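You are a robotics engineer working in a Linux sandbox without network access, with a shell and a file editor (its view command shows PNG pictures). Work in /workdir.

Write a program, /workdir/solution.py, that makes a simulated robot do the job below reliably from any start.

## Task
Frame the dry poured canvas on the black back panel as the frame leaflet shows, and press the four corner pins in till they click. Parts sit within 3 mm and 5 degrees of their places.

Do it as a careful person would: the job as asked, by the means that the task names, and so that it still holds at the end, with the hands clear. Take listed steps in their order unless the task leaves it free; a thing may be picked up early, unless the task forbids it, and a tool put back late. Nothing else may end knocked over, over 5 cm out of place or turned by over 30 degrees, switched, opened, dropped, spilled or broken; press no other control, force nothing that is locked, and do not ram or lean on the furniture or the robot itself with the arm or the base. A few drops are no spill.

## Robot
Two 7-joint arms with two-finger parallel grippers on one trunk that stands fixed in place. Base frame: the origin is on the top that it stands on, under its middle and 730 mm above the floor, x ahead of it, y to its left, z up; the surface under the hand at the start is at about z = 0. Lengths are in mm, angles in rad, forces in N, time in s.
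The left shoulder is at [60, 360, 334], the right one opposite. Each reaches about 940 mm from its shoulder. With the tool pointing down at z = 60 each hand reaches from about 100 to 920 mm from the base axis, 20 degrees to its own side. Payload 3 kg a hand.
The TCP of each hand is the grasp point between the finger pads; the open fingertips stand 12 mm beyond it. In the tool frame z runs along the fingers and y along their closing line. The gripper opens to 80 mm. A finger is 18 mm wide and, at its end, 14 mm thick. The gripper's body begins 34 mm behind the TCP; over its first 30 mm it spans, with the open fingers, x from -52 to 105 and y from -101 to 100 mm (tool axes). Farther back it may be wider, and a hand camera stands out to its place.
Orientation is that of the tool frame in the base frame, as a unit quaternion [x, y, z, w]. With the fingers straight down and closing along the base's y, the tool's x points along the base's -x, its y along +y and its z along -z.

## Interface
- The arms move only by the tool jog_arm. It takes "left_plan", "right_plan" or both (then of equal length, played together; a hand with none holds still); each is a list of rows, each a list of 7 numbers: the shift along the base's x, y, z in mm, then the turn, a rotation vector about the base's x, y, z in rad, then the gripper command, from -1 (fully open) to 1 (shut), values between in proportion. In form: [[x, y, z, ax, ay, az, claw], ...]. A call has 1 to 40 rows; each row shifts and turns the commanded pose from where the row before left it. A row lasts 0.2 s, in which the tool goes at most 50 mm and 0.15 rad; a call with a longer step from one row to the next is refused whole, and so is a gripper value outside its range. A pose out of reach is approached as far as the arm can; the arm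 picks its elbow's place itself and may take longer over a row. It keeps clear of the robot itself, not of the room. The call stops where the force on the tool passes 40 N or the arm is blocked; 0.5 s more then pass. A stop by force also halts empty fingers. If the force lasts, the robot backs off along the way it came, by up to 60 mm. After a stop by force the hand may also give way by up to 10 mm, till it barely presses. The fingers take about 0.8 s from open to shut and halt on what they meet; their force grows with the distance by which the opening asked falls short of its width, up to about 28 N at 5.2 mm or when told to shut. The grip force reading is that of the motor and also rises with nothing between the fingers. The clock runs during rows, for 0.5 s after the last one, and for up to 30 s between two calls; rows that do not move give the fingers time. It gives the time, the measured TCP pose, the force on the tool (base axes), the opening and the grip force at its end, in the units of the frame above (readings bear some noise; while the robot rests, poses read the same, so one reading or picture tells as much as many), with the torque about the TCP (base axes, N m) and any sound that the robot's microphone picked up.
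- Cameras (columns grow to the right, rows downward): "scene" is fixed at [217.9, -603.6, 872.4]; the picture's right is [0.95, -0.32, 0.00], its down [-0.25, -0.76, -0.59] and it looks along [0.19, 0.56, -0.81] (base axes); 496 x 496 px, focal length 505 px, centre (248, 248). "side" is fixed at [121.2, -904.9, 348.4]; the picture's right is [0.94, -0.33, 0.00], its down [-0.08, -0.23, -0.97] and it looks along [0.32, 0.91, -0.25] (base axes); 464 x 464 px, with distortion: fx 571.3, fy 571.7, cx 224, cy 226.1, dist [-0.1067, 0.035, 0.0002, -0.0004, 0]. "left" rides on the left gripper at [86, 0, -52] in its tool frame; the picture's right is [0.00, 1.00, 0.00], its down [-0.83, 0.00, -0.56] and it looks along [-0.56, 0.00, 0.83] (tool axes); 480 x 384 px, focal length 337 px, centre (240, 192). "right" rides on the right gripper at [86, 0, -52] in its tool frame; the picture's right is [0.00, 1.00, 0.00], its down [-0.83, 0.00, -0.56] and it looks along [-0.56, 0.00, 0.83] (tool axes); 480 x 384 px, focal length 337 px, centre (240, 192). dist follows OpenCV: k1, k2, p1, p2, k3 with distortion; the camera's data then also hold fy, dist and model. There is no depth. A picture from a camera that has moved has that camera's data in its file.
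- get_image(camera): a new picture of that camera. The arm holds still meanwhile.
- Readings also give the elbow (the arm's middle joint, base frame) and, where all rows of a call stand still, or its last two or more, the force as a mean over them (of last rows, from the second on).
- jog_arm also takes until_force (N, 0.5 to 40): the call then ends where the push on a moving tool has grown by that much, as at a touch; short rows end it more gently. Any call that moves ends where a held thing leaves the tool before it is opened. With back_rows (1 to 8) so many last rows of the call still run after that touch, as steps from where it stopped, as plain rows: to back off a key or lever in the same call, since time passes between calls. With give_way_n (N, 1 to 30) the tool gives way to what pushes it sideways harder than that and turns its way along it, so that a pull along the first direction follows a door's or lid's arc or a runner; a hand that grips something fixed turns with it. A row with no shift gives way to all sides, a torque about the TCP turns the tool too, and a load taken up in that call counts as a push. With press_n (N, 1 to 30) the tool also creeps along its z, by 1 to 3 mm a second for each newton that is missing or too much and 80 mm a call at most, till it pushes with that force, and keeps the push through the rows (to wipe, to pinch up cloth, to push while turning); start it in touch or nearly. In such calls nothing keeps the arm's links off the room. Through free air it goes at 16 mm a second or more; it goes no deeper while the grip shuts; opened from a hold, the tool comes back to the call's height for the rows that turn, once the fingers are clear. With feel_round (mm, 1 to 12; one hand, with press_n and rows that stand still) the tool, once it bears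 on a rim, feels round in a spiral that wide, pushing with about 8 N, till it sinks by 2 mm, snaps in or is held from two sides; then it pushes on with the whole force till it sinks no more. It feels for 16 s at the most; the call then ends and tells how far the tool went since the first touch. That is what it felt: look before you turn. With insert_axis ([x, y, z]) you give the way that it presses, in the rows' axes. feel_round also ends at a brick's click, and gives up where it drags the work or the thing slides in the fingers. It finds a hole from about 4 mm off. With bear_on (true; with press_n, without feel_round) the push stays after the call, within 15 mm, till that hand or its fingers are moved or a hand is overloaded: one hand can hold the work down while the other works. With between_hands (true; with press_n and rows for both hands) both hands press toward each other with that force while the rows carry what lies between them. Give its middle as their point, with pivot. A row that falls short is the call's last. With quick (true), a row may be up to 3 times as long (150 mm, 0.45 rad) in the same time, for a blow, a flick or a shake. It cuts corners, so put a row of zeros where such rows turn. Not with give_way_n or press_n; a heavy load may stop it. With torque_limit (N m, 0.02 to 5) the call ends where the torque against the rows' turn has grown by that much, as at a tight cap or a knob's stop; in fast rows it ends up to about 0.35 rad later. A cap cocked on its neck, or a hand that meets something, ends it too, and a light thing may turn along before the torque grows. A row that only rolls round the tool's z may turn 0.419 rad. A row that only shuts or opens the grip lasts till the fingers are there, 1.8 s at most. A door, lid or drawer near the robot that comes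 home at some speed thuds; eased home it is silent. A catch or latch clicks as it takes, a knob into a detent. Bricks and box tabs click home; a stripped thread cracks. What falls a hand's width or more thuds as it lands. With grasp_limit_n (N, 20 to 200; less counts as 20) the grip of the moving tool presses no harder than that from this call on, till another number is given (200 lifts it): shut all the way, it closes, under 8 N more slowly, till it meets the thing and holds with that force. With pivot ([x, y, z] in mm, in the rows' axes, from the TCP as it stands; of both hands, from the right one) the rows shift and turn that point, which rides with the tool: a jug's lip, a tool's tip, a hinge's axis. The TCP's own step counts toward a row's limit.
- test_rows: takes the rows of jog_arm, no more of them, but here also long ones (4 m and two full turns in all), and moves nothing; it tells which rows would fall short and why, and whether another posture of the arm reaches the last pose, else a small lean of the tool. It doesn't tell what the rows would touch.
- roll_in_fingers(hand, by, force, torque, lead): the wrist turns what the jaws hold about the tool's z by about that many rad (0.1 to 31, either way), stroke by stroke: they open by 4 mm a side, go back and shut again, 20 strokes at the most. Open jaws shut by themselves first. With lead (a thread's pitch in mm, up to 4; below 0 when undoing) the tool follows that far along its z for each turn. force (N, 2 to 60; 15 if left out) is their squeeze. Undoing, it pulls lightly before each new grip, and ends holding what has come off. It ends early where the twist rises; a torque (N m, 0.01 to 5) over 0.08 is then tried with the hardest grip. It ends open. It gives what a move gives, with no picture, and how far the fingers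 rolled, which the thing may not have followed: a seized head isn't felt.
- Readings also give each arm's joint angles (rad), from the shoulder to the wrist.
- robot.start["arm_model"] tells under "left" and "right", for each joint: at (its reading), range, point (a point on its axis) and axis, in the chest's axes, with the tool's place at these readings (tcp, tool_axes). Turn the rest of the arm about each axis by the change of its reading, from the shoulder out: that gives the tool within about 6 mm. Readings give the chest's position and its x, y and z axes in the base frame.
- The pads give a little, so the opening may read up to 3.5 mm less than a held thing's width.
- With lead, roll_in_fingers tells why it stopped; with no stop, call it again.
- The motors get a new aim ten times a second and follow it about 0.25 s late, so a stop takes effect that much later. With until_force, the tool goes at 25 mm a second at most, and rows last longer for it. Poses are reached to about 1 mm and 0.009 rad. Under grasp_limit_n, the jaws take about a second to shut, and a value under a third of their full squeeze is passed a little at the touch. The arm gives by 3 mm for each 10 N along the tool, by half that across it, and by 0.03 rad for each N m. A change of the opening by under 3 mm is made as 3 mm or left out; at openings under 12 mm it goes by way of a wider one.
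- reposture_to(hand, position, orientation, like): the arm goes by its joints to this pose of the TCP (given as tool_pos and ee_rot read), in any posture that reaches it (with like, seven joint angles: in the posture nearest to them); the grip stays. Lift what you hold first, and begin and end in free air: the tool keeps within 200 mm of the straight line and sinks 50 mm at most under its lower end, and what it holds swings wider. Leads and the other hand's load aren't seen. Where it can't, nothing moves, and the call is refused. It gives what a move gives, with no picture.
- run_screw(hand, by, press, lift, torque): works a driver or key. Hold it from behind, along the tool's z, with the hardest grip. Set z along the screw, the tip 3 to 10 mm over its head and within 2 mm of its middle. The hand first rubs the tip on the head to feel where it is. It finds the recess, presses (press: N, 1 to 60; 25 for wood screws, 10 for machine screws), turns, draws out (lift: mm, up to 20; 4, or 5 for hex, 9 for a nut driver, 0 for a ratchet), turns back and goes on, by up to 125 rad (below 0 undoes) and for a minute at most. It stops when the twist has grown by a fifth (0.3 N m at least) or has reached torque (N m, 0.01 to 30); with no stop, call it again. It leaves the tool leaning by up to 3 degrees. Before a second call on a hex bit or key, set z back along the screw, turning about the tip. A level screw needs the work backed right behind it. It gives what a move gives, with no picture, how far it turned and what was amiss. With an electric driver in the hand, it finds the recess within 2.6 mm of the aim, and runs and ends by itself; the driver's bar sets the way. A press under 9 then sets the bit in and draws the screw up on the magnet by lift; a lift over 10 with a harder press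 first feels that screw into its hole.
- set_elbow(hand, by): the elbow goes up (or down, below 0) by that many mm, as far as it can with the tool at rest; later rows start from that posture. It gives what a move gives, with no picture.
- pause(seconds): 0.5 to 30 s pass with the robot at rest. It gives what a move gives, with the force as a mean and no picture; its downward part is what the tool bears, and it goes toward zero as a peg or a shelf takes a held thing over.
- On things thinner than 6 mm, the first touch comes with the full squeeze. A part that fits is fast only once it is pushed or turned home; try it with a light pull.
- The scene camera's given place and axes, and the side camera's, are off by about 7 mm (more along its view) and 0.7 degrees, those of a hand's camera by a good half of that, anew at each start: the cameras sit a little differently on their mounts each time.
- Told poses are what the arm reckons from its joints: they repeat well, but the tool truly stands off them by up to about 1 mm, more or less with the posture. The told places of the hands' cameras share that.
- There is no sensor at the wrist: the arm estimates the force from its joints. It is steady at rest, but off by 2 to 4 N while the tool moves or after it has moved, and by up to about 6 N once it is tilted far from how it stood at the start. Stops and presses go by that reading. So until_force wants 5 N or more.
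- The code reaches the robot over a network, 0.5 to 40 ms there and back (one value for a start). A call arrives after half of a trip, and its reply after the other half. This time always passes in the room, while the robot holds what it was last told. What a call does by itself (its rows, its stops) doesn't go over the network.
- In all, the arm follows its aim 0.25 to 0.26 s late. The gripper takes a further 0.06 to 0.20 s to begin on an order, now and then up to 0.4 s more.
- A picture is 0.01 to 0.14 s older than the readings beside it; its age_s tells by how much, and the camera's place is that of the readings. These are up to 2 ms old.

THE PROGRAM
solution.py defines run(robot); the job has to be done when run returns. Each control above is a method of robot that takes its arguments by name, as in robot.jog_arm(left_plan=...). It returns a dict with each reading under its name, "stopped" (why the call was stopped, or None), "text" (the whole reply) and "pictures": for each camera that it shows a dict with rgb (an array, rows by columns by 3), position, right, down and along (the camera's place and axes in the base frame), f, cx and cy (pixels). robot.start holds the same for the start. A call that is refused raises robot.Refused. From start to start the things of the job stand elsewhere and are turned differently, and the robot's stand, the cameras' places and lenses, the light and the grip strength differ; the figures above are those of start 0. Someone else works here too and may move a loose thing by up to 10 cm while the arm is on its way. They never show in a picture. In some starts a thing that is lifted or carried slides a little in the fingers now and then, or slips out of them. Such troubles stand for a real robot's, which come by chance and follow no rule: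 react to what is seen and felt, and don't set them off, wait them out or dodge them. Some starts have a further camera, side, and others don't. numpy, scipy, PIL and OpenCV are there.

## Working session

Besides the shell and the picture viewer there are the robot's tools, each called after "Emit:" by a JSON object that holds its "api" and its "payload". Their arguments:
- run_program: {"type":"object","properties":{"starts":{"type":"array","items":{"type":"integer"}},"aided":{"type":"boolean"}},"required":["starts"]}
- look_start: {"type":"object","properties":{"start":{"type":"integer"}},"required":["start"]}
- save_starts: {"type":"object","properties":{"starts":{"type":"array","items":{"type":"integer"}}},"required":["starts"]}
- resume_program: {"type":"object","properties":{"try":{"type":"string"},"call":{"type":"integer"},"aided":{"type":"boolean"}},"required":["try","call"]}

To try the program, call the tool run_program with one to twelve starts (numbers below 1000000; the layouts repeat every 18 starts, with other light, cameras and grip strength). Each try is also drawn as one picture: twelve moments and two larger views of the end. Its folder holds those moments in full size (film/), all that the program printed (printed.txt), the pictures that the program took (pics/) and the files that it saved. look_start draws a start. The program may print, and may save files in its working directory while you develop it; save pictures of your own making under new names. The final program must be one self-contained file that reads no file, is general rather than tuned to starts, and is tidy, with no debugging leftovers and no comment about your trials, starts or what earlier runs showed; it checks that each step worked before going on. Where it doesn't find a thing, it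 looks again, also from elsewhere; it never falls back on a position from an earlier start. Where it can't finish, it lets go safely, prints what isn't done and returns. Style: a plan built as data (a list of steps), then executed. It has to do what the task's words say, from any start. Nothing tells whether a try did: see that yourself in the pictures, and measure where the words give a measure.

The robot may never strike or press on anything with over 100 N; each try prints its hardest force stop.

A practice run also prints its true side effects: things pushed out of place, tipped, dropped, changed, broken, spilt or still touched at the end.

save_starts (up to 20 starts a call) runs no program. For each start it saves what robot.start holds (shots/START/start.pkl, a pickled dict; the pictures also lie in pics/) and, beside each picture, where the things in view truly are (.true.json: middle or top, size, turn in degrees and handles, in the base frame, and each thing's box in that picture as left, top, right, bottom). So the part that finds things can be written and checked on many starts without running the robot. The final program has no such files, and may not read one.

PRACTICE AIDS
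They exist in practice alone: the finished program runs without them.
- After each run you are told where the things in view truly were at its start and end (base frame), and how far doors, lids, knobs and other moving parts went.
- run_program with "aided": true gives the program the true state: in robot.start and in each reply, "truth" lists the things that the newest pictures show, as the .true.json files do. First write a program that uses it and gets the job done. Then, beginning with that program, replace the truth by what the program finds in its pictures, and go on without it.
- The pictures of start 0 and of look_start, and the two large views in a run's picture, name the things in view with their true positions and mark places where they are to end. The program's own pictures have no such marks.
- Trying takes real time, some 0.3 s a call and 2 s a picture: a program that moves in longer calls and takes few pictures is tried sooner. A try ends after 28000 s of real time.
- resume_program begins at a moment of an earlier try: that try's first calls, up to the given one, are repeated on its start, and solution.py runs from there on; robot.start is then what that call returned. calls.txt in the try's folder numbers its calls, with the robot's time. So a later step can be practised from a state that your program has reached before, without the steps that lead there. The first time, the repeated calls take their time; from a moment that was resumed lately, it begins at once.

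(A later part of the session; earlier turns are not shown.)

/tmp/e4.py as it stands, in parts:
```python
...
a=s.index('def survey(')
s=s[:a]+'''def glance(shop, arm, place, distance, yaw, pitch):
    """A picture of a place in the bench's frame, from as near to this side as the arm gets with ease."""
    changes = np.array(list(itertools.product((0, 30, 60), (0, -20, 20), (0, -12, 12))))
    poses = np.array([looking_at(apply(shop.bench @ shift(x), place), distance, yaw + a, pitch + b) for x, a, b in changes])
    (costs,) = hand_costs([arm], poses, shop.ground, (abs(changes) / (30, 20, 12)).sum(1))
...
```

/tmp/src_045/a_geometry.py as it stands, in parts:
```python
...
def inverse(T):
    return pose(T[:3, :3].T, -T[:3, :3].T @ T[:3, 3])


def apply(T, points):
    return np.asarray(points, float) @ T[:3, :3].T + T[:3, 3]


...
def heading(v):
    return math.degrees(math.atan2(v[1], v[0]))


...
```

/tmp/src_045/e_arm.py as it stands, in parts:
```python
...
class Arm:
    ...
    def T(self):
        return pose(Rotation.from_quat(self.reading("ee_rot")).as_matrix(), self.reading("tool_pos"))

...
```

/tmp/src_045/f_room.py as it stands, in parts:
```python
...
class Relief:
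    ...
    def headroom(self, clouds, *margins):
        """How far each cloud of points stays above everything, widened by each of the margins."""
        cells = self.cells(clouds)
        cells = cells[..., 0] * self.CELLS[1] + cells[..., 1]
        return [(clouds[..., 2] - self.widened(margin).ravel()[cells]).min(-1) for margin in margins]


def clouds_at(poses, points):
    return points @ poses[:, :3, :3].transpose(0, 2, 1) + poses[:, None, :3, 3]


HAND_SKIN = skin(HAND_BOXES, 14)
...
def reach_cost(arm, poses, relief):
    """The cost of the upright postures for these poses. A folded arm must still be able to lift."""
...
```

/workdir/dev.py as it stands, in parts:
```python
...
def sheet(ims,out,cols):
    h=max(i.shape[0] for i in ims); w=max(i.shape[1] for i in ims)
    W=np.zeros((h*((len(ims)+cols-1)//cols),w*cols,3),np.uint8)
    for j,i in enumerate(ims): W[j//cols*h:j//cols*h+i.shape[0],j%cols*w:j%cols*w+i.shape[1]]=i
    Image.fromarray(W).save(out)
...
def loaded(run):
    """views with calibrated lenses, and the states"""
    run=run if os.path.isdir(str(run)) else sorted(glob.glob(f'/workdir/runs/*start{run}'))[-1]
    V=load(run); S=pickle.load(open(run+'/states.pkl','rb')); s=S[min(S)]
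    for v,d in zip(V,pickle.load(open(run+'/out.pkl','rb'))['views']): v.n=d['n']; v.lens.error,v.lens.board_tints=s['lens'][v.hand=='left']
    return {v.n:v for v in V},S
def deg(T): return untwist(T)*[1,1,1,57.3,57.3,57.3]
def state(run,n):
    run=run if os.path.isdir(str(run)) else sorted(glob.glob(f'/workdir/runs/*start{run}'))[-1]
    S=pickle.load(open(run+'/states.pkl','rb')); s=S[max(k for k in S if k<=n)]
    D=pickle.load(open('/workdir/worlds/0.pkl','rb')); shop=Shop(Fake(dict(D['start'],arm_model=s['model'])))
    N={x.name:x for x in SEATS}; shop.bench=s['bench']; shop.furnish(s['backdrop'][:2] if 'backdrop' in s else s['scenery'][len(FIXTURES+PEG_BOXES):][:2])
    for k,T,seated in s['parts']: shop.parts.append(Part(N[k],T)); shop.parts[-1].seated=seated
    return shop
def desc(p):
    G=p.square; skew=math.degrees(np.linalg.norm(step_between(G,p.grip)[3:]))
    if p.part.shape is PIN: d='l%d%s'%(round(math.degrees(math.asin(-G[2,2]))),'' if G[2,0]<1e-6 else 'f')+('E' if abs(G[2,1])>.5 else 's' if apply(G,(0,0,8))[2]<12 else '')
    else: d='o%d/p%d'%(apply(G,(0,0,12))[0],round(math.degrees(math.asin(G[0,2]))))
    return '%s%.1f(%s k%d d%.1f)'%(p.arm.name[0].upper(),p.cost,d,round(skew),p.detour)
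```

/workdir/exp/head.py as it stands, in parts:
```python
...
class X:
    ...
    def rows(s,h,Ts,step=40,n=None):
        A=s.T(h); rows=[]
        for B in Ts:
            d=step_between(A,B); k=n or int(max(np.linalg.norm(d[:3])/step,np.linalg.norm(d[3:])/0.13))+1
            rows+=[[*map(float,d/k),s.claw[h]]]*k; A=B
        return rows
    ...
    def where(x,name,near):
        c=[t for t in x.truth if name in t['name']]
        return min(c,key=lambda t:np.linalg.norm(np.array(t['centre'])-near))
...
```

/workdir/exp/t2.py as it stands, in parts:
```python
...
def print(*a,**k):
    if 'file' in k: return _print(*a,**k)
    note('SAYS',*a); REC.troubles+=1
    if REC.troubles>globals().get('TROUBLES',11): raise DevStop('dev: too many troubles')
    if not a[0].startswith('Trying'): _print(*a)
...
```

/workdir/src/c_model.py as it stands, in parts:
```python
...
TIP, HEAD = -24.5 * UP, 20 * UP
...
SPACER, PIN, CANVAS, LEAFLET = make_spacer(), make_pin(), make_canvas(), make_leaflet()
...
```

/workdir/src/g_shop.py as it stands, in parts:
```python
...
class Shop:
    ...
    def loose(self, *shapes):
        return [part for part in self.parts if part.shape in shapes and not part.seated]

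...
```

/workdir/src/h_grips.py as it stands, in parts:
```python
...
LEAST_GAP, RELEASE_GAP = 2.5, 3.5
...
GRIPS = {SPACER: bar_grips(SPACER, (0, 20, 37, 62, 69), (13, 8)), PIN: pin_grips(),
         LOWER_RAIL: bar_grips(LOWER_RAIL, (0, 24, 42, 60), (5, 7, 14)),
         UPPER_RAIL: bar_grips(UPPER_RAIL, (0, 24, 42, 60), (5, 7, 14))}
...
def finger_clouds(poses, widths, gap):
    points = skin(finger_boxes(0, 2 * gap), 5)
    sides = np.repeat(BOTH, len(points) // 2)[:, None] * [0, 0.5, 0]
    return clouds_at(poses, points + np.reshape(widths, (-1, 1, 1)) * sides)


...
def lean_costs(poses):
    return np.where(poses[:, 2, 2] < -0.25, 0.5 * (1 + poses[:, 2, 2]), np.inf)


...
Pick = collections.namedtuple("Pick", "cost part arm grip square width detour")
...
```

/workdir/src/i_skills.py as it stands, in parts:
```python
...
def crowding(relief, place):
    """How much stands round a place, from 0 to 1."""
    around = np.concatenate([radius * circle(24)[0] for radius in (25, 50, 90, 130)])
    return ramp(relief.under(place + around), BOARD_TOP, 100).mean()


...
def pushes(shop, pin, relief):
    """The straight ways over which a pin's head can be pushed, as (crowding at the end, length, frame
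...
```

```bash
cd /workdir; cat src/d_find.py; G='STATE|SAYS|PICK|FELT|LAID' W=160 ./ev.sh runs/045_start419 | tail -40; head -c 1200 runs/047_start419/calls.txt; wc -l runs/047_start419/calls.txt runs/045_start419/calls.txt
```

```text
# ---------------------------------------------------------------------------------------------
# Finding things in pictures.
# ---------------------------------------------------------------------------------------------

class Lens:
    """How a hand's camera sits off its told pose, and the tints it gives the wooden board."""

    def __init__(self):
        self.error, self.board_tints = np.eye(4), np.zeros(2)


class Part:
    def __init__(self, shape, T):
        self.shape, self.T, self.seated, self.looks = shape, T, False, 0

    @property
    def place(self):
        return self.T[:3, 3]

    @property
    def boxes(self):
        return placed(self.T, self.shape.boxes)


LEVEL = (20, 20, 0, 0, 0, 5)
FREE = (8, 8, 8, 12, 12, 12)
SEARCHED = np.array([(-310, 270), (-480, 480)])
SPOTS = lattice((*np.ptp(SEARCHED, axis=1) / 2, 0), 15) + (*SEARCHED.mean(1), 0)


def within(point, ranges):
    return ((ranges[:, 0] < point) & (point < ranges[:, 1])).all()


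def find_panel(view):
    """The bench's frame, roughly, or None if the picture does not show the back panel."""
    guesses = [(PANEL, shift(*T[:2, 3]) @ turn("z", (heading(T[:3, 0]) + 45) % 90 - 45))
               for T in rectangles([view], black, (200, 200), PANEL_TOP, 3, 3)]
    if guesses:
        score, T, _ = best_fit(guesses, [view], (20, 20, 5, 1, 1, 5))
        if score > 0.45:
            return shift(*T[:2, 3]) @ turn("z", heading(T[:3, 0]))
    return None


def calibrate(views, bench):
    """Finds the panel's pose and the cameras' mounting errors together, from views of the panel.
    Gives the bench's frame and how well the worst view bears it out."""
    lenses = list(dict.fromkeys(view.lens for view in views))
    spreads = [(40, 40, 40, 6, 6, 6)] * len(lenses) + [(1e3, 1e3, 0, 0, 0, 100)]
    prior = np.diag(np.concatenate([stiffness(spread) for spread in spreads]))
    for reach in (30, 24, 18, 14, 10, 7, 5, 4, 3, 2, 2, 1.5):
        normal, pull = prior * (reach / 2) ** 2, np.zeros(len(prior))
        for view in views:
            at, slope, misfit, weight, *_ = view.edge_equations(
                SLAB if reach > 6 else PANEL, bench, reach, placed(bench, STOPS))
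            rows, k = np.zeros((len(at), len(prior))), 6 * lenses.index(view.lens)
            rows[:, k:k + 6] = -motion_rows(at, slope, view.camera)
            rows[:, -6:] = motion_rows(at, slope, bench)
            normal += rows.T * weight @ rows
            pull += rows.T @ (weight * misfit)
        steps = np.linalg.solve(normal, pull).reshape(-1, 6)
        for lens, step in zip(lenses, steps):
            lens.error = lens.error @ twist(step)
        bench = bench @ twist(steps[-1])
    wood = apply(bench, [(x, y, BOARD_TOP) for x in (-135, -120, 120, 135) for y in range(-100, 101, 10)])
    for lens in lenses:
        colours = [sampled(view.smooth, view.project(wood)[None])[0][view.shows(wood)]
                   for view in views if view.lens is lens]
        lens.board_tints = np.median(tints(np.concatenate(colours)), 0)
    return bench, min(fit(PANEL, bench, [view], (1, 1, 0, 0, 0, 0.3), placed(bench, STOPS), (2, 1.5))[0]
                      for view in views)


def find_leaflet(views, bench):
    """The leaflet's pose beyond the board, or None."""
    guesses = sorted((bench @ shift(x, y) for x in range(145, 260, 6) for y in range(-160, 161, 7)),
                     key=lambda T: -math.prod(colour_share(LEAFLET, T, views)))
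    score, T, _ = best_fit([(LEAFLET, T) for T in guesses[:8]], views, LEVEL)
    return T if score > 0.4 else None


def at_height(points, eye, z):
    """The points at heights z that look from the eye like these."""
    return eye + (points - eye) * ((z - eye[2]) / (points[..., 2] - eye[2]))[..., None]


TILTS = np.array([turn("y", pitch) @ turn("x", lean) for lean in (0, 13, -13) for pitch in range(-42, 43, 3)])


def lying(shape, stance, top, eye, floor):
    """The poses in which a shape in a stance may rest on the floor, if it looks from the eye like
    the rectangle at top."""
    points = apply(stance, shape.skin[::2])
    length, rise = np.ptp(points[:, 0]), points[:, 2].max() * (shape is not PIN)
    clouds, rests = clouds_at(TILTS, points - apply(stance, shape.core).mean(0)), {}
    for z, aside in itertools.product(range(5, 86, 10), (0, -5, 5)):
        frame = shift(*at_height(apply(top, (0, aside, 0)), eye, z + rise)[:2]) @ pose(top[:3, :3])
        (room,) = floor.headroom(apply(frame, clouds), -3)
        if abs(room.max() + z) < 9:
            tilt = TILTS[room.argmax()]
            rests.setdefault((round(room.max() / 6), *np.rint(tilt[2, :2] * 7)), (-room.max(), tilt))
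    ends = np.outer(BOTH, (length / 2, 0, 0))
    for z, tilt in rests.values():
        a, b = at_height(apply(top, ends), eye, z + rise + apply(tilt, ends)[:, 2])
        yield shift(*(a + b) / 2 - rise * UP) @ turn("z", heading(b - a)) @ tilt @ stance


def headstands(top, eye, floor):
    """The poses in which a pin may stand on its head, if it looks from the eye like the rectangle."""
    for x in (-20, -10, 0, 10, 20):
        head = apply(top, (x, 0, 0))
        for _ in range(2):
            head = at_height(head, eye, floor.under(head) + 4.5)
        yield shift(*head + HEAD) @ DOWN


def guesses_for(shapes, top, eye, floor):
    """The ways in which things of like-coloured shapes may lie, as (shape, pose)."""
    stances = [(shape, np.eye(4)) for shape in shapes]
    if shapes[0] is PIN:
        stances = [(PIN, turn("z", yaw) @ turn("y", 90)) for yaw in (0, 180)]
        yield from ((PIN, T) for T in headstands(top, eye, floor))
    elif shapes[0] is not CANVAS:
        stances += [(shapes[0], turn("x", roll)) for roll in (90, -90)]
    for shape, stance in stances:
        uneven = shape is LOWER_RAIL or stance[1, 2] != 0 and shape is not PIN
        for T in lying(shape, stance, top, eye, floor):
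            yield from ((shape, T @ shift(x)) for x in ((-18, 0, 18) if uneven else (0,)))


def apart(shape, A, B):
    """How far any point of a shape is at pose A from where it is at pose B."""
    points = np.array([TIP, -TIP]) if shape is PIN else shape.skin
    return np.linalg.norm(apply(A, points) - apply(B, points), axis=1).max()


def overlap(a, b):
    """How much of the one part's core lies within the other part."""
    return inside(apply(a.T, a.shape.core), b.boxes, 2).mean()


def settled(guesses, views, boxes, floor):
    """The best fit of the guesses, also tried farther along its length, as (score, part)."""
    _, T, shape = best_fit(guesses, views, FREE, boxes, floor=floor)
    along = 0.5 * np.eye(3)[shape.long_axis] * math.sqrt(shape.size[shape.long_axis])
    guesses = [(shape, T @ shift(*k * along)) for k in range(-3, 4)]
    if shape is PIN:
        guesses += [(PIN, T @ turn("y", 180))]
    score, T, _ = best_fit(guesses, views, FREE, boxes, (5, 3), floor)
    return score, Part(shape, upright(shape, T))


def upright(shape, T):
    """The same pose of a pin, spun so that its y axis is level and its x axis points down."""
    if shape is not PIN or abs(T[2, 2]) > 0.999:
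        return T
    across = unit(np.cross(UP, T[:3, 2]))
    return pose(np.c_[np.cross(across, T[:3, 2]), across, T[:3, 2]], T[:3, 3])


def likenesses(shape, count, views, blinds):
    """Yields rectangles that look like a shape from above, each with a view that shows it."""
    if shape is PIN:
        size, z, cell = (46, 6), 15, 1
    else:
        size, z, cell = shape.size[:2], 58 if shape is CANVAS else 7 + shape.size[2], 2
        for top in rectangles(views, shape.colour, size, z, cell, 2 * count + 3, blinds):
            yield top, min(views, key=lambda view: np.linalg.norm(view.eye - top[:3, 3]))
    ranked = [[(top, view) for top in rectangles([view], shape.colour, size, z, cell, count + 3, blinds)]
              for view in views]
    yield from filter(None, itertools.chain(*itertools.zip_longest(*ranked)))


def sighted(shapes, count, views, bench, backdrop, floor, known):
    """Up to count things in the views that look like these like-coloured shapes and are not among
    the known parts or in the backdrop, as (score, part) pairs, best first."""
    shape, found = shapes[0], []
    boxes = backdrop + placed(bench, FIXTURES) + [b for part in known for b in part.boxes]
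    blinds = backdrop + [b for part in known if part.shape.colour is shape.colour for b in part.boxes]
    if shape is PIN:
        standing = [fit(PIN, bench @ socket, views, (1, 1, 1, 1, 1, 0), boxes) for socket in SOCKETS]
        found = distinct([(score, Part(PIN, T)) for score, T in standing], known)
    for top, view in likenesses(shape, count, views, blinds):
        sure = [part for score, part in found if score > 0.68]
        if len(sure) >= count:
            break
        spine = apply(top, np.outer(np.linspace(-0.4, 0.4, 7), (shape.size[shape.long_axis], 0, 0)))
        claimed = blinds + [b for part in sure for b in part.boxes]
        if (within(apply(inverse(bench), top[:3, 3])[:2], SEARCHED)
                and hidden(view.eye, spine, claimed, 3).mean() < 0.5):
            near = sorted(views, key=lambda v: np.linalg.norm(v.eye - top[:3, 3]))
            near = [v for v in near if v.shows(spine).sum() > 2][:3]
            guesses = list(guesses_for(shapes, top, view.eye, floor))
            if near and guesses:
                found = distinct([*found, settled(guesses, near, boxes, floor)], known)
    return found[:count]


def distinct(found, known):
    """The best of those (score, part) pairs that claim the same place."""
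    kept = []
    for score, part in sorted(found, key=lambda f: -f[0]):
        if score > 0.3 and not any(overlap(part, other) > 0.25 for other in [*known, *(p for _, p in kept)]):
            kept.append((score, part))
    return kept
[509] STATE lower rail cpu 143 real 563
[522] PICK lower rail [-115.1 188.4 29. ] R1.4(o-42/p0 k0 d0.3)
[541] FELT lower rail True [] end [0.3 0.5 2.9] depth 3.0
[546] STATE lower rail cpu 153 real 608
[554] STATE lower rail cpu 155 real 613
[563] PICK lower rail [ 38.2 280.3 29. ] R1.5(o-27/p-10 k0 d0.3)
[582] FELT lower rail True [] end [ 0.1 -0. 3.6] depth 3.5
[587] STATE lower rail cpu 160 real 657
[595] STATE upper rail cpu 162 real 665
[604] PICK upper rail [-95.1 125.9 28.6] R1.3(o27/p10 k0 d0.4)
[629] FELT upper rail True [] end [0.4 0. 4.3] depth 3.2
[634] STATE upper rail cpu 176 real 736
[642] STATE upper rail cpu 178 real 741
[651] PICK upper rail [-50.2 339.8 28.8] R1.8(o-42/p0 k0 d0.4)
[673] FELT upper rail True [] end [0.3 1.1 3. ] depth 3.0
[678] STATE upper rail cpu 184 real 810
[686] STATE pin cpu 186 real 818
[695] PICK pin [119.5 174.9 17.6] R1.6(l39 k0 d0.2)
[708] SAYS Trying again: the right arm stopped short (stopped the held thing left the tool).
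[710] STATE pin cpu 197 real 850
[731] PICK pin [ 61.2 225.4 17.3] L2.2(l32 k0 d1.2)
[751] FELT pin True [] end [ 0. 0.6 29.7] depth 30.0
[754] STATE pin cpu 211 real 904
[764] STATE pin cpu 212 real 916
[773] PICK pin [ 31.6 199.8 17.3] L1.3(l45 k0 d0.2)
[785] reposture_to seat/pass_to/swing REFUSED it found no way there; nothing moved [445. 47. 147.] [ 0.5 0.2 0. 2.4 1.3 0.8 -2.4]
[793] FELT pin True [] end [-0.5 -0.5 28.9] depth 30.0
[796] STATE pin cpu 219 real 952
[804] STATE pin cpu 219 real 961
[817] PICK pin [ 60.9 160.6 17. ] R4.6(l0f k0 d4.0)
[840] LAID [ 89.7 199.9 17.7]
[840] STATE pin cpu 228 real 993
[848] PICK pin [ 90.9 201.7 17.5] R1.5(l39 k0 d0.2)
[869] FELT pin True [] end [-0.3 -0.1 29.7] depth 30.0
[872] STATE pin cpu 236 real 1028
[880] STATE pin cpu 237 real 1040
[895] PICK pin [154.2 93.3 13.1] L8.7(l-18s k10 d4.0)
[906] SAYS Trying again: the left arm stopped short (stopped in row 4 the held thing left the tool).
[908] STATE pin cpu 242 real 1063
[1123] SAYS Giving up: the pin is nowhere to be seen. Not done: press the four corner pins in; check the finished frame; take the hands clear.
1 2.3 s reposture_to
2 3.0 s jog_arm
3 4.4 s jog_arm
4 6.0 s reposture_to
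5 7.6 s reposture_to
6 8.3 s jog_arm
7 8.3 s get_image
8 11.7 s reposture_to
9 13.1 s reposture_to
10 13.8 s jog_arm
11 13.8 s get_image
12 16.1 s reposture_to
13 16.9 s jog_arm
14 16.9 s get_image
15 19.3 s reposture_to
16 20.0 s jog_arm
17 20.1 s get_image
18 22.8 s reposture_to
19 23.5 s jog_arm
20 23.5 s get_image
21 26.7 s reposture_to
22 27.4 s jog_arm
23 27.4 s get_image
24 30.1 s reposture_to
25 30.9 s jog_arm
26 30.9 s get_image
27 33.0 s reposture_to
28 33.7 s jog_arm
29 33.7 s get_image
30 35.4 s reposture_to
31 36.2 s jog_arm
32 37.2 s reposture_to
33 38.0 s jog_arm
34 38.0 s get_image
35 39.4 s reposture_to
36 40.1 s jog_arm
37 41.6 s reposture_to
38 43.2 s reposture_to
39 43.9 s jog_arm
40 45.8 s reposture_to
41 47.5 s reposture_to
42 48.2 s jog_arm
43 48.3 s get_image
44 50.4 s reposture_to
45 51.1 s jog_arm
46 51.1 s get_image
47 53.3 s reposture_to
48 54.0 s jog_arm
49 54.1 s get_image
50 56.8 s reposture_to
51 57.5 s jog_arm
52 57.5 s get_image
53 60.6 s reposture_to
54 61.4 s jog_arm
55 61.4 s get_image
56 64.4 s reposture_to
57 65.1 s jog_arm
58 65.1 s get_image
59 67.0 s reposture_to
60 6 1188 runs/047_start419/calls.txt
 1123 runs/045_start419/calls.txt
 2311 total
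```

View /workdir/runs/047_start419/film.png

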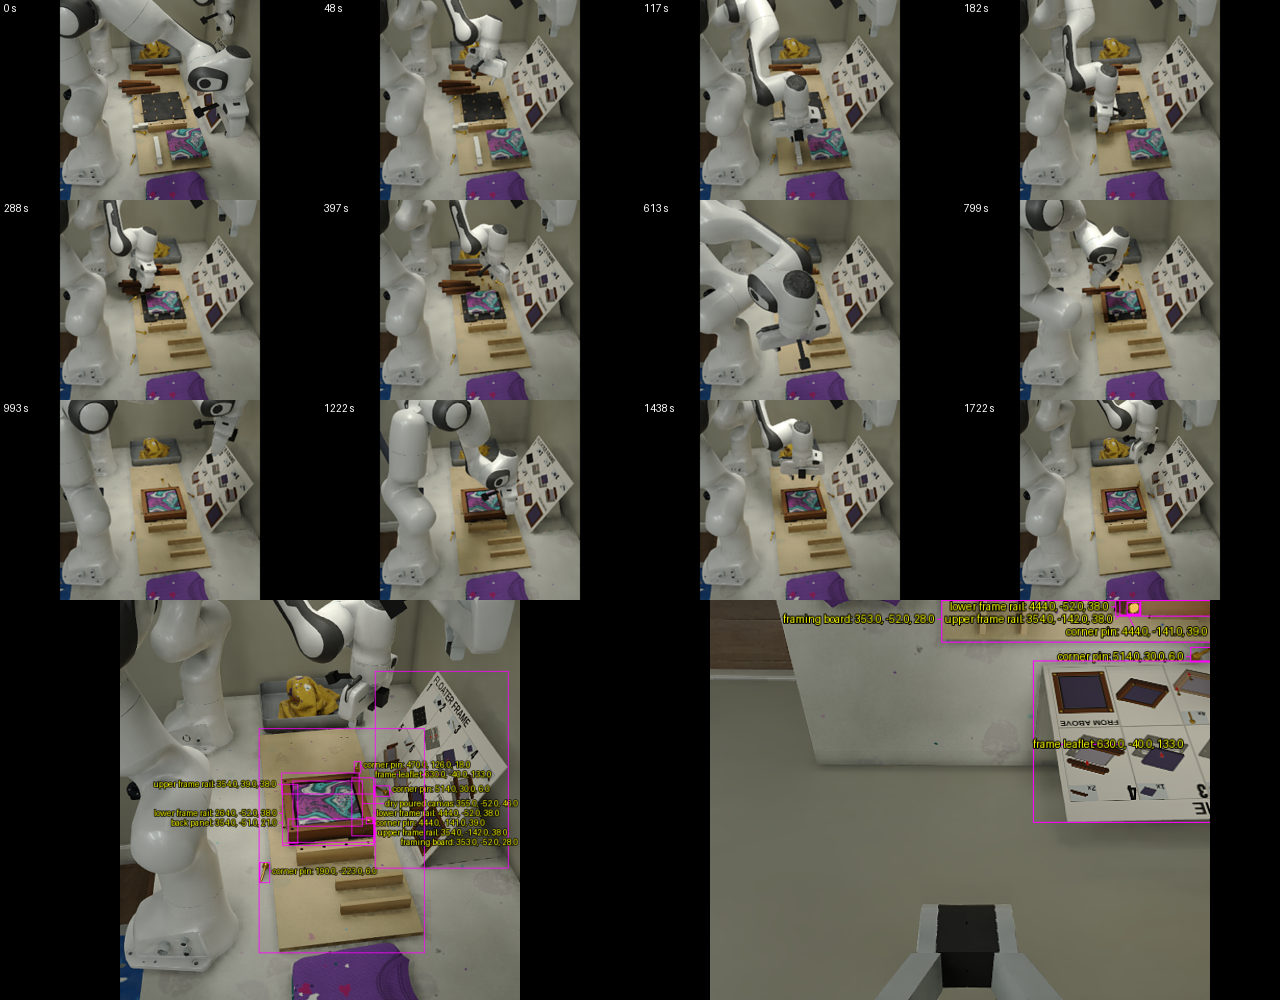

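```bash
cd /workdir; cat dev.py | head -90; ls runs/047_start419/pics | head -8; sed -n 1,30p runs/047_start419/log.txt | cut -c1-200
```

```text
import pickle, glob, sys, os, time
for f in sorted(glob.glob(os.environ.get('SRC','/workdir/src')+'/[a-y]_*.py')):
    exec(compile(open(f).read(), f, 'exec'))
from PIL import Image
np.set_printoptions(precision=1,suppress=True,linewidth=200)
def overlay(view, items, scale=2, crop=None, boxes=()):
    im=cv2.resize(view.rgb.astype(np.uint8),None,fx=scale,fy=scale,interpolation=cv2.INTER_CUBIC)
    allp=[]
    for shape,T in items:
        at,px,n,_=view.drawn(shape,T,boxes); allp.append(px)
        for p in px: cv2.circle(im,tuple(np.round(((p+0.5)*scale-0.5)*16).astype(int)),12,(0,255,255),-1,cv2.LINE_AA,4)
    if crop is not None:
        c=np.concatenate(allp); c=(c.min(0)+c.max(0))/2*scale if len(c) else view.centre*scale
        im=cv2.getRectSubPix(im,crop,tuple(map(float,c)))
    return im[::-1,::-1]
def sheet(ims,out,cols):
    h=max(i.shape[0] for i in ims); w=max(i.shape[1] for i in ims)
    W=np.zeros((h*((len(ims)+cols-1)//cols),w*cols,3),np.uint8)
    for j,i in enumerate(ims): W[j//cols*h:j//cols*h+i.shape[0],j%cols*w:j%cols*w+i.shape[1]]=i
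    Image.fromarray(W).save(out)
def load(run):
    D=pickle.load(open(run+'/out.pkl','rb')); V=[]; L={'left':Lens(),'right':Lens()}
    for v in D['views']:
        h=v['hand']; s=v['state']; T=pose(Rotation.from_quat(s[h+'_ee_rot']).as_matrix(),s[h+'_tool_pos'])
        w=View(v['pic'],L[h],finger_blinds(T,s[h+'_gripper_width'])); w.tool=T; w.tag=v['tag']; w.truth=v['truth']; w.state=s; w.hand=h; V.append(w)
    return V
def truths(V):
    return list({(t['name'],*t['centre']):t for v in V for t in v.truth}.values())
NAMES={'spacer':'canvas spacer','lower rail':'lower frame rail','upper rail':'upper frame rail','pin':'corner pin','canvas':'dry poured canvas'}
class Fake:
    def __init__(s,start): s.start=start
def world(n):
    D=pickle.load(open(f'/workdir/worlds/{n}.pkl','rb')); shop=Shop(Fake(D['start'])); shop.bench=D['bench']; shop.furnish(placed(D['leaflet'],LEAFLET.boxes))
    S={s.name:s for s in SEATS}; shop.parts=[Part(S[k],T) for k,T in D['parts']]; return shop
def loaded(run):
    """views with calibrated lenses, and the states"""
    run=run if os.path.isdir(str(run)) else sorted(glob.glob(f'/workdir/runs/*start{run}'))[-1]
    V=load(run); S=pickle.load(open(run+'/states.pkl','rb')); s=S[min(S)]
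    for v,d in zip(V,pickle.load(open(run+'/out.pkl','rb'))['views']): v.n=d['n']; v.lens.error,v.lens.board_tints=s['lens'][v.hand=='left']
    return {v.n:v for v in V},S
def deg(T): return untwist(T)*[1,1,1,57.3,57.3,57.3]
def state(run,n):
    run=run if os.path.isdir(str(run)) else sorted(glob.glob(f'/workdir/runs/*start{run}'))[-1]
    S=pickle.load(open(run+'/states.pkl','rb')); s=S[max(k for k in S if k<=n)]
    D=pickle.load(open('/workdir/worlds/0.pkl','rb')); shop=Shop(Fake(dict(D['start'],arm_model=s['model'])))
    N={x.name:x for x in SEATS}; shop.bench=s['bench']; shop.furnish(s['backdrop'][:2] if 'backdrop' in s else s['scenery'][len(FIXTURES+PEG_BOXES):][:2])
    for k,T,seated in s['parts']: shop.parts.append(Part(N[k],T)); shop.parts[-1].seated=seated
    return shop
def desc(p):
    G=p.square; skew=math.degrees(np.linalg.norm(step_between(G,p.grip)[3:]))
    if p.part.shape is PIN: d='l%d%s'%(round(math.degrees(math.asin(-G[2,2]))),'' if G[2,0]<1e-6 else 'f')+('E' if abs(G[2,1])>.5 else 's' if apply(G,(0,0,8))[2]<12 else '')
    else: d='o%d/p%d'%(apply(G,(0,0,12))[0],round(math.degrees(math.asin(G[0,2]))))
    return '%s%.1f(%s k%d d%.1f)'%(p.arm.name[0].upper(),p.cost,d,round(skew),p.detour)
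1000_left.json
1000_left.png
1004_left.json
1004_left.png
1009_left.json
1009_left.png
1014_left.json
1014_left.png
[0] # STATE pin cpu 8 real 0
[1] test search/two_views/within_reach/reaches/verdict every row is in reach
[2] rep search/two_views/pass_to/pass_to/swing  t=1266 L0 p(495.0 44.5 201.8) F(-0.2 -2.6 -0.2) w8.0 q(0.6 0.3 0.0 2.0 0.2 1.2 0.5) e(202 270 614) 
[3] jog search/two_views/pass_to/pass_to  t=1268 L1 p(495.1 44.1 201.9) F(-0.3 -1.7 -0.2) w79.6 q(0.6 0.3 0.0 2.0 0.2 1.2 0.5) e(204 269 613) 
[4] picture 0 search/two_views left
[5] test search/two_views/within_reach/reaches/verdict every row is in reach
[6] rep search/two_views/pass_to/pass_to/swing  t=1272 L0 p(479.8 150.2 166.6) F(-0.4 -2.7 1.6) w79.6 q(0.4 0.0 0.0 2.6 0.5 0.4 -1.4) e(140 321 648) 
[7] jog search/two_views/pass_to/pass_to  t=1272 L1 p(479.7 150.0 166.6) F(-0.4 -2.8 1.7) w79.6 q(0.4 0.0 0.0 2.6 0.5 0.4 -1.4) e(140 321 648) 
[8] picture 1 search/two_views left
[8] # sighted pin 0.82 [161.8  82.    6.4] up 0.13
[9] test inspect/close_views/two_views/within_reach/reaches/verdict every row is in reach
[10] rep inspect/close_views/two_views/pass_to/pass_to/swing  t=1278 L0 p(495.2 85.4 135.4) F(-0.8 -1.0 -0.5) w79.6 q(0.5 0.2 0.0 2.4 -0.1 0.4 -1.4) e(185 284 626) 
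[11] rep inspect/close_views/two_views/pass_to/pass_to/swing  t=1279 L0 p(497.5 17.1 95.7) F(-1.6 -2.8 -0.4) w79.6 q(0.7 0.4 0.0 2.3 -0.8 0.4 -1.4) e(215 238 594) 
[12] jog inspect/close_views/two_views/pass_to/pass_to  t=1280 L1 p(499.0 17.5 95.9) F(-2.1 -2.4 0.3) w79.6 q(0.7 0.4 0.0 2.3 -0.8 0.4 -1.4) e(216 239 594) 
[13] picture 2 inspect/close_views/two_views left
[14] test inspect/close_views/two_views/within_reach/reaches/verdict every row is in reach
[15] jog inspect/close_views/two_views/pass_to/pass_to  t=1281 L1 p(499.0 17.8 120.7) F(-2.0 -2.3 -1.5) w79.6 q(0.6 0.3 0.0 2.3 -0.7 0.5 -1.5) e(204 250 606) 
[16] rep inspect/close_views/two_views/pass_to/pass_to/swing  t=1284 L0 p(496.4 42.7 168.4) F(2.0 -2.1 -1.8) w79.6 q(0.6 0.2 -0.0 2.2 -0.0 0.8 -0.1) e(186 267 620) 
[17] jog inspect/close_views/two_views/pass_to/pass_to  t=1285 L1 p(496.5 42.7 168.2) F(1.6 -2.5 -0.9) w79.6 q(0.6 0.2 -0.0 2.2 0.0 0.8 -0.1) e(187 266 620) 
[18] jog inspect/close_views/two_views/pass_to/pass_to  t=1286 L1 p(496.1 42.6 143.2) F(0.4 -2.3 -0.7) w79.6 q(0.6 0.3 -0.0 2.2 -0.0 0.7 -0.1) e(198 258 612) 
[19] picture 3 inspect/close_views/two_views left
[19] # inspect pin 0.75 [-0.1  0.1  0.1  0.2  0.1 -0. ] true-est [-0.7  0.  -0.6] tilt 83 at [162.   82.    6.6] misfit 104.3
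[19] # DRAG sweep [162.   82.    6.6]
[19] # DRAG swept False
[19] # DRAG no shove
[19] # DRAG pin [162.   82.    6.6] [array([-4., 20.])]
[19] # SAYS Trying again: there is no way to take the pin.
[20] rep follow_board/panel_views/glance/pass_to/pass_to/swing  t=1290 L0 p(535.8 42.6 223.5) F(0.3 -1.2 -1.2) w79.6 q(0.6 0.2 -0.0 2.0 -0.0 1.0 -0.1) e(188 272 621) 
[21] jog follow_board/panel_views/glance/pass_to/pass_to  t=1291 L1 p(536.9 42.4 223.3) F(-0.1 -1.6 -1.2) w79.6 q(0.6 0.2 -0.0 2.0 -0.0 1.0 -0.1) e(189 272 621) 
[22] rep follow_board/panel_views/glance/pass_to/pass_to/swing  t=1293 L0 p(355.3 -49.1 175.5) F(1.3 -2.7 1.6) w79.6 q(0.8 0.1 0.1 2.4 0.6 0.6 1.3) e(137 271 639) 
```

```bash
cd /workdir; rm -f v/a.png; ls runs/047_start419/pics | sort -n | head -12; cat > /tmp/t/a.py <<'E'
from dev import *
V,S=loaded('runs/047_start419')
ks=sorted(V)[:4]
sheet([V[k].rgb.astype(np.uint8) for k in ks],'v/a.png',2)
shop=state('runs/047_start419',33)
print([ (deg(inverse(shop.bench)@B).round(), h) for B,h in shop.backdrop[:2]])
pin=shop.loose(PIN)[0]; print(inverse(shop.bench)@pin.T)
print(apply(inverse(shop.bench)@pin.T,[TIP,HEAD]))
E
./py /tmp/t/a.py
```

```text
970_left.json
970_left.png
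974_left.json
974_left.png
979_left.json
979_left.png
985_left.json
985_left.png
991_left.json
991_left.png
994_left.json
994_left.png
[(array([256.,  12., 134.,   1., -60.,   1.]), array([151. , 210. ,   2.8])), (array([351.,  14., 132.,   0.,   0.,   1.]), array([ 24. , 210. , 132.5]))]
[[  0.1   0.9   0.5 162. ]
 [ -0.1   0.5  -0.9  82. ]
 [ -1.   -0.    0.1   6.6]
 [  0.    0.    0.    1. ]]
[[149.8 103.    3.5]
 [172.   64.8   9.1]]
```

View /workdir/v/a.png

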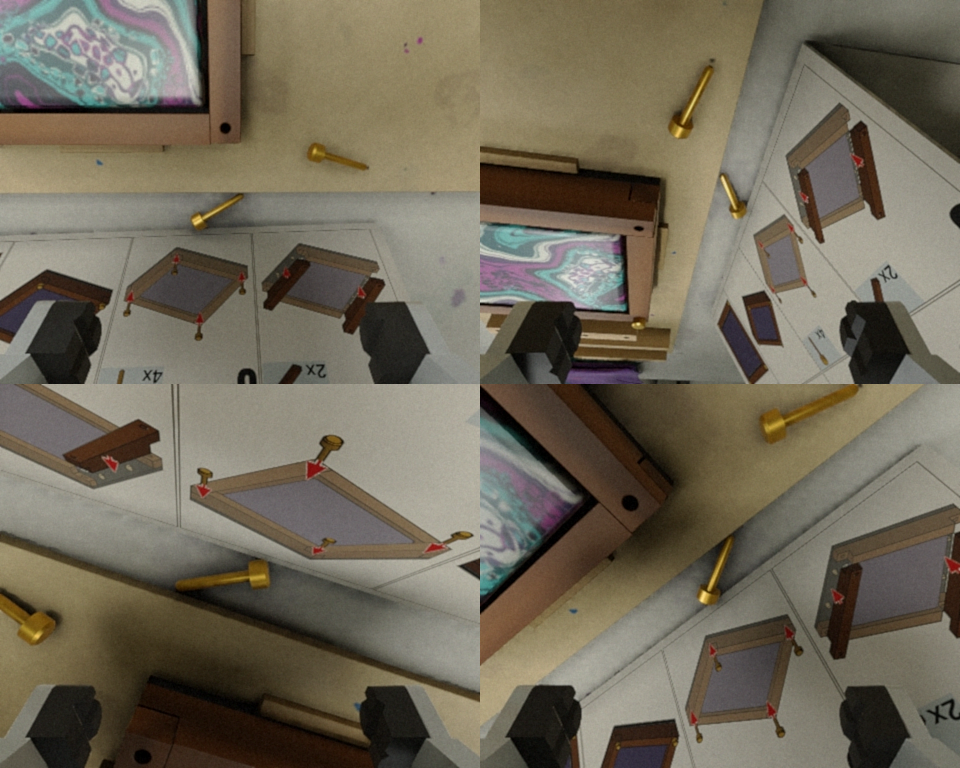

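```bash
cd /workdir; cat > /tmp/t/a.py <<'E'
from dev import *
shop=state('runs/047_start419',33)
pin=shop.loose(PIN)[0]
relief, cluttered, head = shop.relief(*shop.loose(PIN)), shop.relief(), apply(pin.T, HEAD)
now=crowding(relief,head); print('now',now)
for c,l,f in pushes(shop,pin,relief): print('%.2f'%c,l,round(heading(f[:3,0])))
grips=GRIPS[PIN]; poses=pin.T@grips.poses
near=relief.headroom(finger_clouds(poses,grips.widths,LEAST_GAP),1)[0]
hand=relief.headroom(clouds_at(poses,HAND_SKIN),2)[0]
ok=np.isfinite(lean_costs(poses))
print(len(poses),ok.sum(),(ok&(near>.7)).sum(),(ok&(hand>1.5)).sum(),(ok&(near>.7)&(hand>1.5)).sum())
for k in np.argsort(-np.where(ok,np.minimum(near,hand),-99))[:12]:
    G=grips.square[grips.rows[k]]
    print(desc(Pick(0,pin,shop.left,grips.poses[k],G,0,0)),'%.1f %.1f'%(near[k],hand[k]),[reach_cost(a,poses[k][None],relief) for a in shop.arms])
E
./py /tmp/t/a.py; cat src/e_arm.py
```

```text
now 0.3225479
0.16 110 100
0.20 220 -90
0.22 75 100
0.23 45 110
0.23 110 -100
0.26 45 100
0.26 45 -110
0.27 75 -100
0.28 160 -90
0.29 45 90
0.29 45 -100
0.31 110 -90
0.32 75 -90
0.32 45 -90
1658 1580 1 0 0
L0.0(l-18s k40 d0.0) -6.4 -11.8 [array([0.3]), array([0.1])]
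L0.0(l-8s k50 d0.0) -11.1 -14.4 [array([0.1]), array([1.])]
L0.0(l-18s k40 d0.0) -16.3 -16.1 [array([0.3]), array([0.1])]
L0.0(l0E k0 d0.0) -10.6 -16.8 [array([0.7]), array([0.])]
L0.0(l0E k0 d0.0) -5.6 -18.8 [array([0.7]), array([0.])]
L0.0(l0E k10 d0.0) -1.6 -19.3 [array([0.]), array([0.1])]
L0.0(l-8s k50 d0.0) -20.6 -15.4 [array([0.1]), array([1.])]
L0.0(l0E k0 d0.0) -4.6 -21.3 [array([0.3]), array([0.4])]
L0.0(l0E k0 d0.0) -2.3 -23.3 [array([0.6]), array([0.])]
L0.0(l-18s k40 d0.0) -23.1 -23.8 [array([0.3]), array([0.2])]
L0.0(l7s k50 d0.0) -6.7 -24.1 [array([0.1]), array([0.])]
L0.0(l-33fs k30 d0.0) -7.2 -24.2 [array([0.1]), array([inf])]


# ---------------------------------------------------------------------------------------------
# The arms.
# ---------------------------------------------------------------------------------------------

class Trouble(Exception):
    """Something did not go as planned."""


class Blocked(Trouble):
    """An arm cannot go the way that it was told to."""


class Stuck(Exception):
    """There is no use in trying again."""


class Chain:
    """An arm's joints: where a posture puts them, and which upright posture gives a tool pose."""

    def __init__(self, model, chest):
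        self.points, self.axes = np.array(model["point"]) + chest, unit(np.array(model["axis"]))
        self.at, self.sense = np.array(model["at"]), model["axis"][0][2]
        self.low, self.high = np.array(model["range"]).T + [[0.09], [-0.09]]
        self.tool = pose(np.array(model["tool_axes"]).T, np.add(model["tcp"], chest))
        self.shoulder = self.points[0]

    def forward(self, angles):
        """The tool's poses, the joints' points and their axes for many postures."""
        R, place = np.tile(np.eye(3), (len(angles), 1, 1)), np.zeros((len(angles), 3))
        points, axes = [], []
        for point, axis, angle in zip(self.points, self.axes, (angles - self.at).T[..., None, None]):
            points.append(R @ point + place)
            axes.append(R @ axis)
            K = np.cross(np.eye(3), axis)
            R = R @ (np.eye(3) + np.sin(angle) * K + (1 - np.cos(angle)) * (K @ K))
            place = points[-1] - R @ point
        return poses_of(R, place) @ self.tool, np.stack(points, 1), np.stack(axes, 1)

    def upright_guesses(self, poses):
        away = poses[:, :3, 3] - 200 * poses[:, :3, 2] - self.shoulder
        angles = np.tile([0, 0.3, 0, 2.2, 0, 0.7, 0], (len(poses), 1))
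        angles[:, 0] = self.sense * np.arctan2(away[:, 1], away[:, 0])
        middle = (self.low[6] + self.high[6]) / 2
        roll = angles[:, 0] - self.sense * tool_yaws(poses)
        angles[:, 6] = middle + np.radians(wrapped(np.degrees(roll - middle)))
        return angles

    def solve(self, poses, like=None):
        """Postures for many tool poses, with the elbow up or like a given one, and which of them
        reach their pose."""
        angles = self.upright_guesses(poses) if like is None else like + np.zeros((len(poses), 7))
        first, keep = angles.copy(), np.array([0, 0, 25.0, 0, 0, 0, 0])
        for _ in range(24):
            tools, points, axes = self.forward(angles)
            spin = Rotation.from_matrix(poses[:, :3, :3] @ tools[:, :3, :3].transpose(0, 2, 1)).as_rotvec()
            error = np.c_[poses[:, :3, 3] - tools[:, :3, 3], 200 * spin]
            slopes = np.concatenate([np.cross(axes, tools[:, None, :3, 3] - points), 200 * axes], 2)
            excess = angles - np.clip(angles, self.low, self.high)
            bound = 1e6 * (excess != 0)
            normal = slopes @ slopes.transpose(0, 2, 1) + (bound + keep + 30)[:, None] * np.eye(7)
            pull = slopes @ error[..., None] - (bound * excess + keep * (angles - first))[..., None]
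            step = np.linalg.solve(normal, pull)[..., 0]
            angles += step / np.maximum(abs(step).max(1, keepdims=True) / 0.35, 1)
        strays = abs(angles - first)
        plain = (strays[:, 2] < 0.4) & (strays[:, 4] < 0.7 + 2 * angles[:, 5].clip(0, 0.7))
        return angles, plain & (abs(error).max(1) < 0.7) & (abs(excess).max(1) < 0.01)

    def posture(self, T):
        """The upright posture for one pose, found by way of a pose near it if need be."""
        near = np.array([shift(x, 0, z) @ T for x, z in ((0, 0), (0, -25), (0, -50), (40, 0))])
        nearby, reached = self.solve(near)
        return self.solve(T[None], nearby[reached.argmax()])[0][0]


def poses_of(rotations, places):
    T = np.tile(np.eye(4), (len(rotations), 1, 1))
    T[:, :3, :3], T[:, :3, 3] = rotations, places
    return T


def tool_yaws(poses):
    """How far tool poses are turned about the vertical once their lean is taken out (rad)."""
    along = poses[:, :3, 2]
    lean = unit(np.cross(-UP, along)) * np.arccos(np.clip(-along[:, 2:], -1, 1))
    back = -Rotation.from_rotvec(-lean).apply(np.array(poses[:, :3, 0]))
    return np.arctan2(back[:, 1], back[:, 0])


def tool_pose(place, yaw=0.0, pitch=0.0):
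    """At yaw 0 the camera is on the robot's side of the fingers; pitch leans the hand off it."""
    return shift(*place) @ turn("z", yaw) @ turn("y", pitch) @ DOWN


def looking_at(target, distance, yaw, pitch):
    """The tool pose that has the target in the middle of its camera's picture."""
    T = tool_pose(target, yaw, pitch)
    return T @ shift(*-CAMERA_PLACE - distance * turn("y", -CAMERA_LEAN)[:3, 2])


class Arm:
    """One arm with its gripper and camera. Aim is the pose it was last told to hold, goal the one it
    last travelled to, and shunned are the goals at which something went wrong."""

    def __init__(self, robot, readings, name, side):
        self.robot, self.readings, self.name, self.side = robot, readings, name, side
        self.chain = Chain(readings["arm_model"][name], np.array(readings["chest position"]))
        self.rest = tool_pose((480, 400 * side, 600))
        self.lens, self.aim, self.gap = Lens(), self.T, FULL_OPENING
        self.load, self.hold = None, None
        self.goal, self.shunned = self.aim, []

    def reading(self, key):
        return np.array(self.readings[f"{self.name}_{key}"], float)

    @property
    def T(self):
        return pose(Rotation.from_quat(self.reading("ee_rot")).as_matrix(), self.reading("tool_pos"))

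    @property
    def opening(self):
        return float(self.reading("gripper_width"))

    @property
    def boxes(self):
        """The room that the arm and its hand take up."""
        _, (points,), (axes,) = self.chain.forward(self.reading("joint angles")[None])
        shoulder, elbow, wrist = points[[1, 3, 4]]
        links = [beam(shoulder, elbow, 65), beam(elbow, wrist, 70),
                 beam(*wrist + 55 * np.outer(BOTH, axes[5]), 58)]
        return links + placed(self.T, HAND_BOXES + finger_boxes(self.opening, self.opening))

    @property
    def parked(self):
        return np.linalg.norm(step_between(self.aim, self.rest)) < 10

    def look(self):
        picture = self.robot.get_image(camera=self.name)["pictures"][self.name]
        return View(picture, self.lens, finger_blinds(self.T, self.opening))

    def move(self, *poses, speed=35, **options):
        return drive({self: poses}, speed, **options)

    def touch(self, goal, force, speed=2):
        """Moves towards the goal till something pushes back. Tells whether something did."""
        return self.move(goal, speed=speed, until_force=force)

    def set_gap(self, gap):
        self.gap = gap
        self.move(*[self.aim] * 3, exact=False)

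    def verdict(self, *poses):
        """What the robot says of going through these poses."""
        rows = rows_through({self: poses}, 150, 0.6)[self]
        return self.robot.test_rows(**{f"{self.name}_plan": rows})["text"]

    def reaches(self, goal):
        """Whether the robot has a posture for this pose."""
        text = self.verdict(goal)
        return "fall short" not in text or "another posture" in text

    def swing(self, poses, angles):
        """Goes by its joints to the last of the poses, in the posture nearest to these angles, or
        else through all of them by rows."""
        place, rotation = poses[-1][:3, 3], Rotation.from_matrix(poses[-1][:3, :3])
        try:
            reply = self.robot.reposture_to(hand=self.name, position=place.tolist(), like=angles.tolist(),
                                            orientation=rotation.as_quat().tolist())
        except self.robot.Refused:
            poses = poses[::-2][::-1]
            if "fall short" in self.verdict(*poses):
                raise Blocked(f"the {self.name} arm finds no way") from None
            self.move(*poses, speed=15)
            return
        self.readings.update(reply)
        self.aim = self.T
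        if reply["stopped"]:
            raise Trouble(f"the {self.name} arm stopped short ({reply['stopped']})")

    def pass_to(self, goal, angles):
        """Goes to a pose and its posture: by rows if it is close by, else in swings of the joints."""
        postures = postures_between(self.reading("joint angles"), angles)
        change = abs(angles - postures[0])
        if math.dist(goal[:3, 3], self.aim[:3, 3]) > 55 or change.max() > 0.5:
            poses = np.concatenate([self.chain.forward(postures[:-1])[0], [goal]])
            stops = np.linspace(0, len(poses) - 1, 2 + int(change[:6].max() / 0.9)).astype(int)
            for i, k in zip(stops, stops[1:]):
                self.swing(poses[i + 1:k + 1], postures[k])
        self.move(goal, speed=15 if self.load else 35)


def postures_between(first, last):
    return np.linspace(first, last, 5 + int(abs(last - first).max() / 0.08))


MOST_ROWS = 40


def rows_through(paths, speed, spin=0.13):
    """Rows that take each arm through its poses, in step, at so many mm and rad a row."""
    rows, last = {arm: [] for arm in paths}, [arm.aim for arm in paths]
    for poses in zip(*paths.values()):
        steps = np.array([step_between(A, B) for A, B in zip(last, poses)])
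        count = int((np.linalg.norm(steps.reshape(-1, 2, 3), axis=2) / (speed, spin)).max()) + 1
        for arm, step in zip(paths, steps):
            rows[arm] += [[*(step / count).tolist(), 1 - 2 * arm.gap / FULL_OPENING]] * count
        last = poses
    return rows


def as_far_as(start, rows, place):
    """The pose on the way of some rows that is nearest to a place."""
    steps = np.repeat(np.array(rows)[:, :6] / 10, 10, 0)
    return min(itertools.accumulate(steps, stepped, initial=start), key=lambda T: math.dist(T[:3, 3], place))


def drive(paths, speed, exact=True, **options):
    """Takes one arm or both through their poses. Tells whether a touch that was asked for ended
    the move; any other stop is trouble, and so is falling short of an exact move."""
    rows, first = rows_through(paths, speed, min(0.13, 0.01 * max(speed, 1.5))), next(iter(paths))
    for k in range(0, len(rows[first]), MOST_ROWS):
        plans = {f"{arm.name}_plan": rows[arm][k:k + MOST_ROWS] for arm in paths}
        try:
            reply = first.robot.jog_arm(**plans, **options)
        except first.robot.Refused as refusal:
            raise Trouble(f"a move was refused ({refusal})") from refusal
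        first.readings.update(reply)
        if reply["stopped"]:
            break
    touched = "as much as was asked" in (reply["stopped"] or "")
    misses = {arm: step_between(poses[-1], arm.T) for arm, poses in paths.items()}
    short = exact and any(np.linalg.norm(miss[:3]) > 8 or np.linalg.norm(miss[3:]) > 0.08
                          for miss in misses.values())
    for arm, miss in misses.items():
        if touched:
            arm.aim = as_far_as(arm.aim, rows[arm], arm.T[:3, 3])
        elif reply["stopped"] or short or "press_n" in options:
            arm.aim = arm.T
        else:
            free = not options and np.linalg.norm(miss[:3]) < 1.5 and arm.gap > 0
            arm.aim = stepped(paths[arm][-1], 0.2 * free * miss)
    if not touched and (reply["stopped"] or short):
        why = reply["stopped"] or "out of reach"
        kind = Trouble if reply["stopped"] and "blocked" not in why else Blocked
        raise kind(f"the {first.name} arm stopped short ({why})")
    return touched
```

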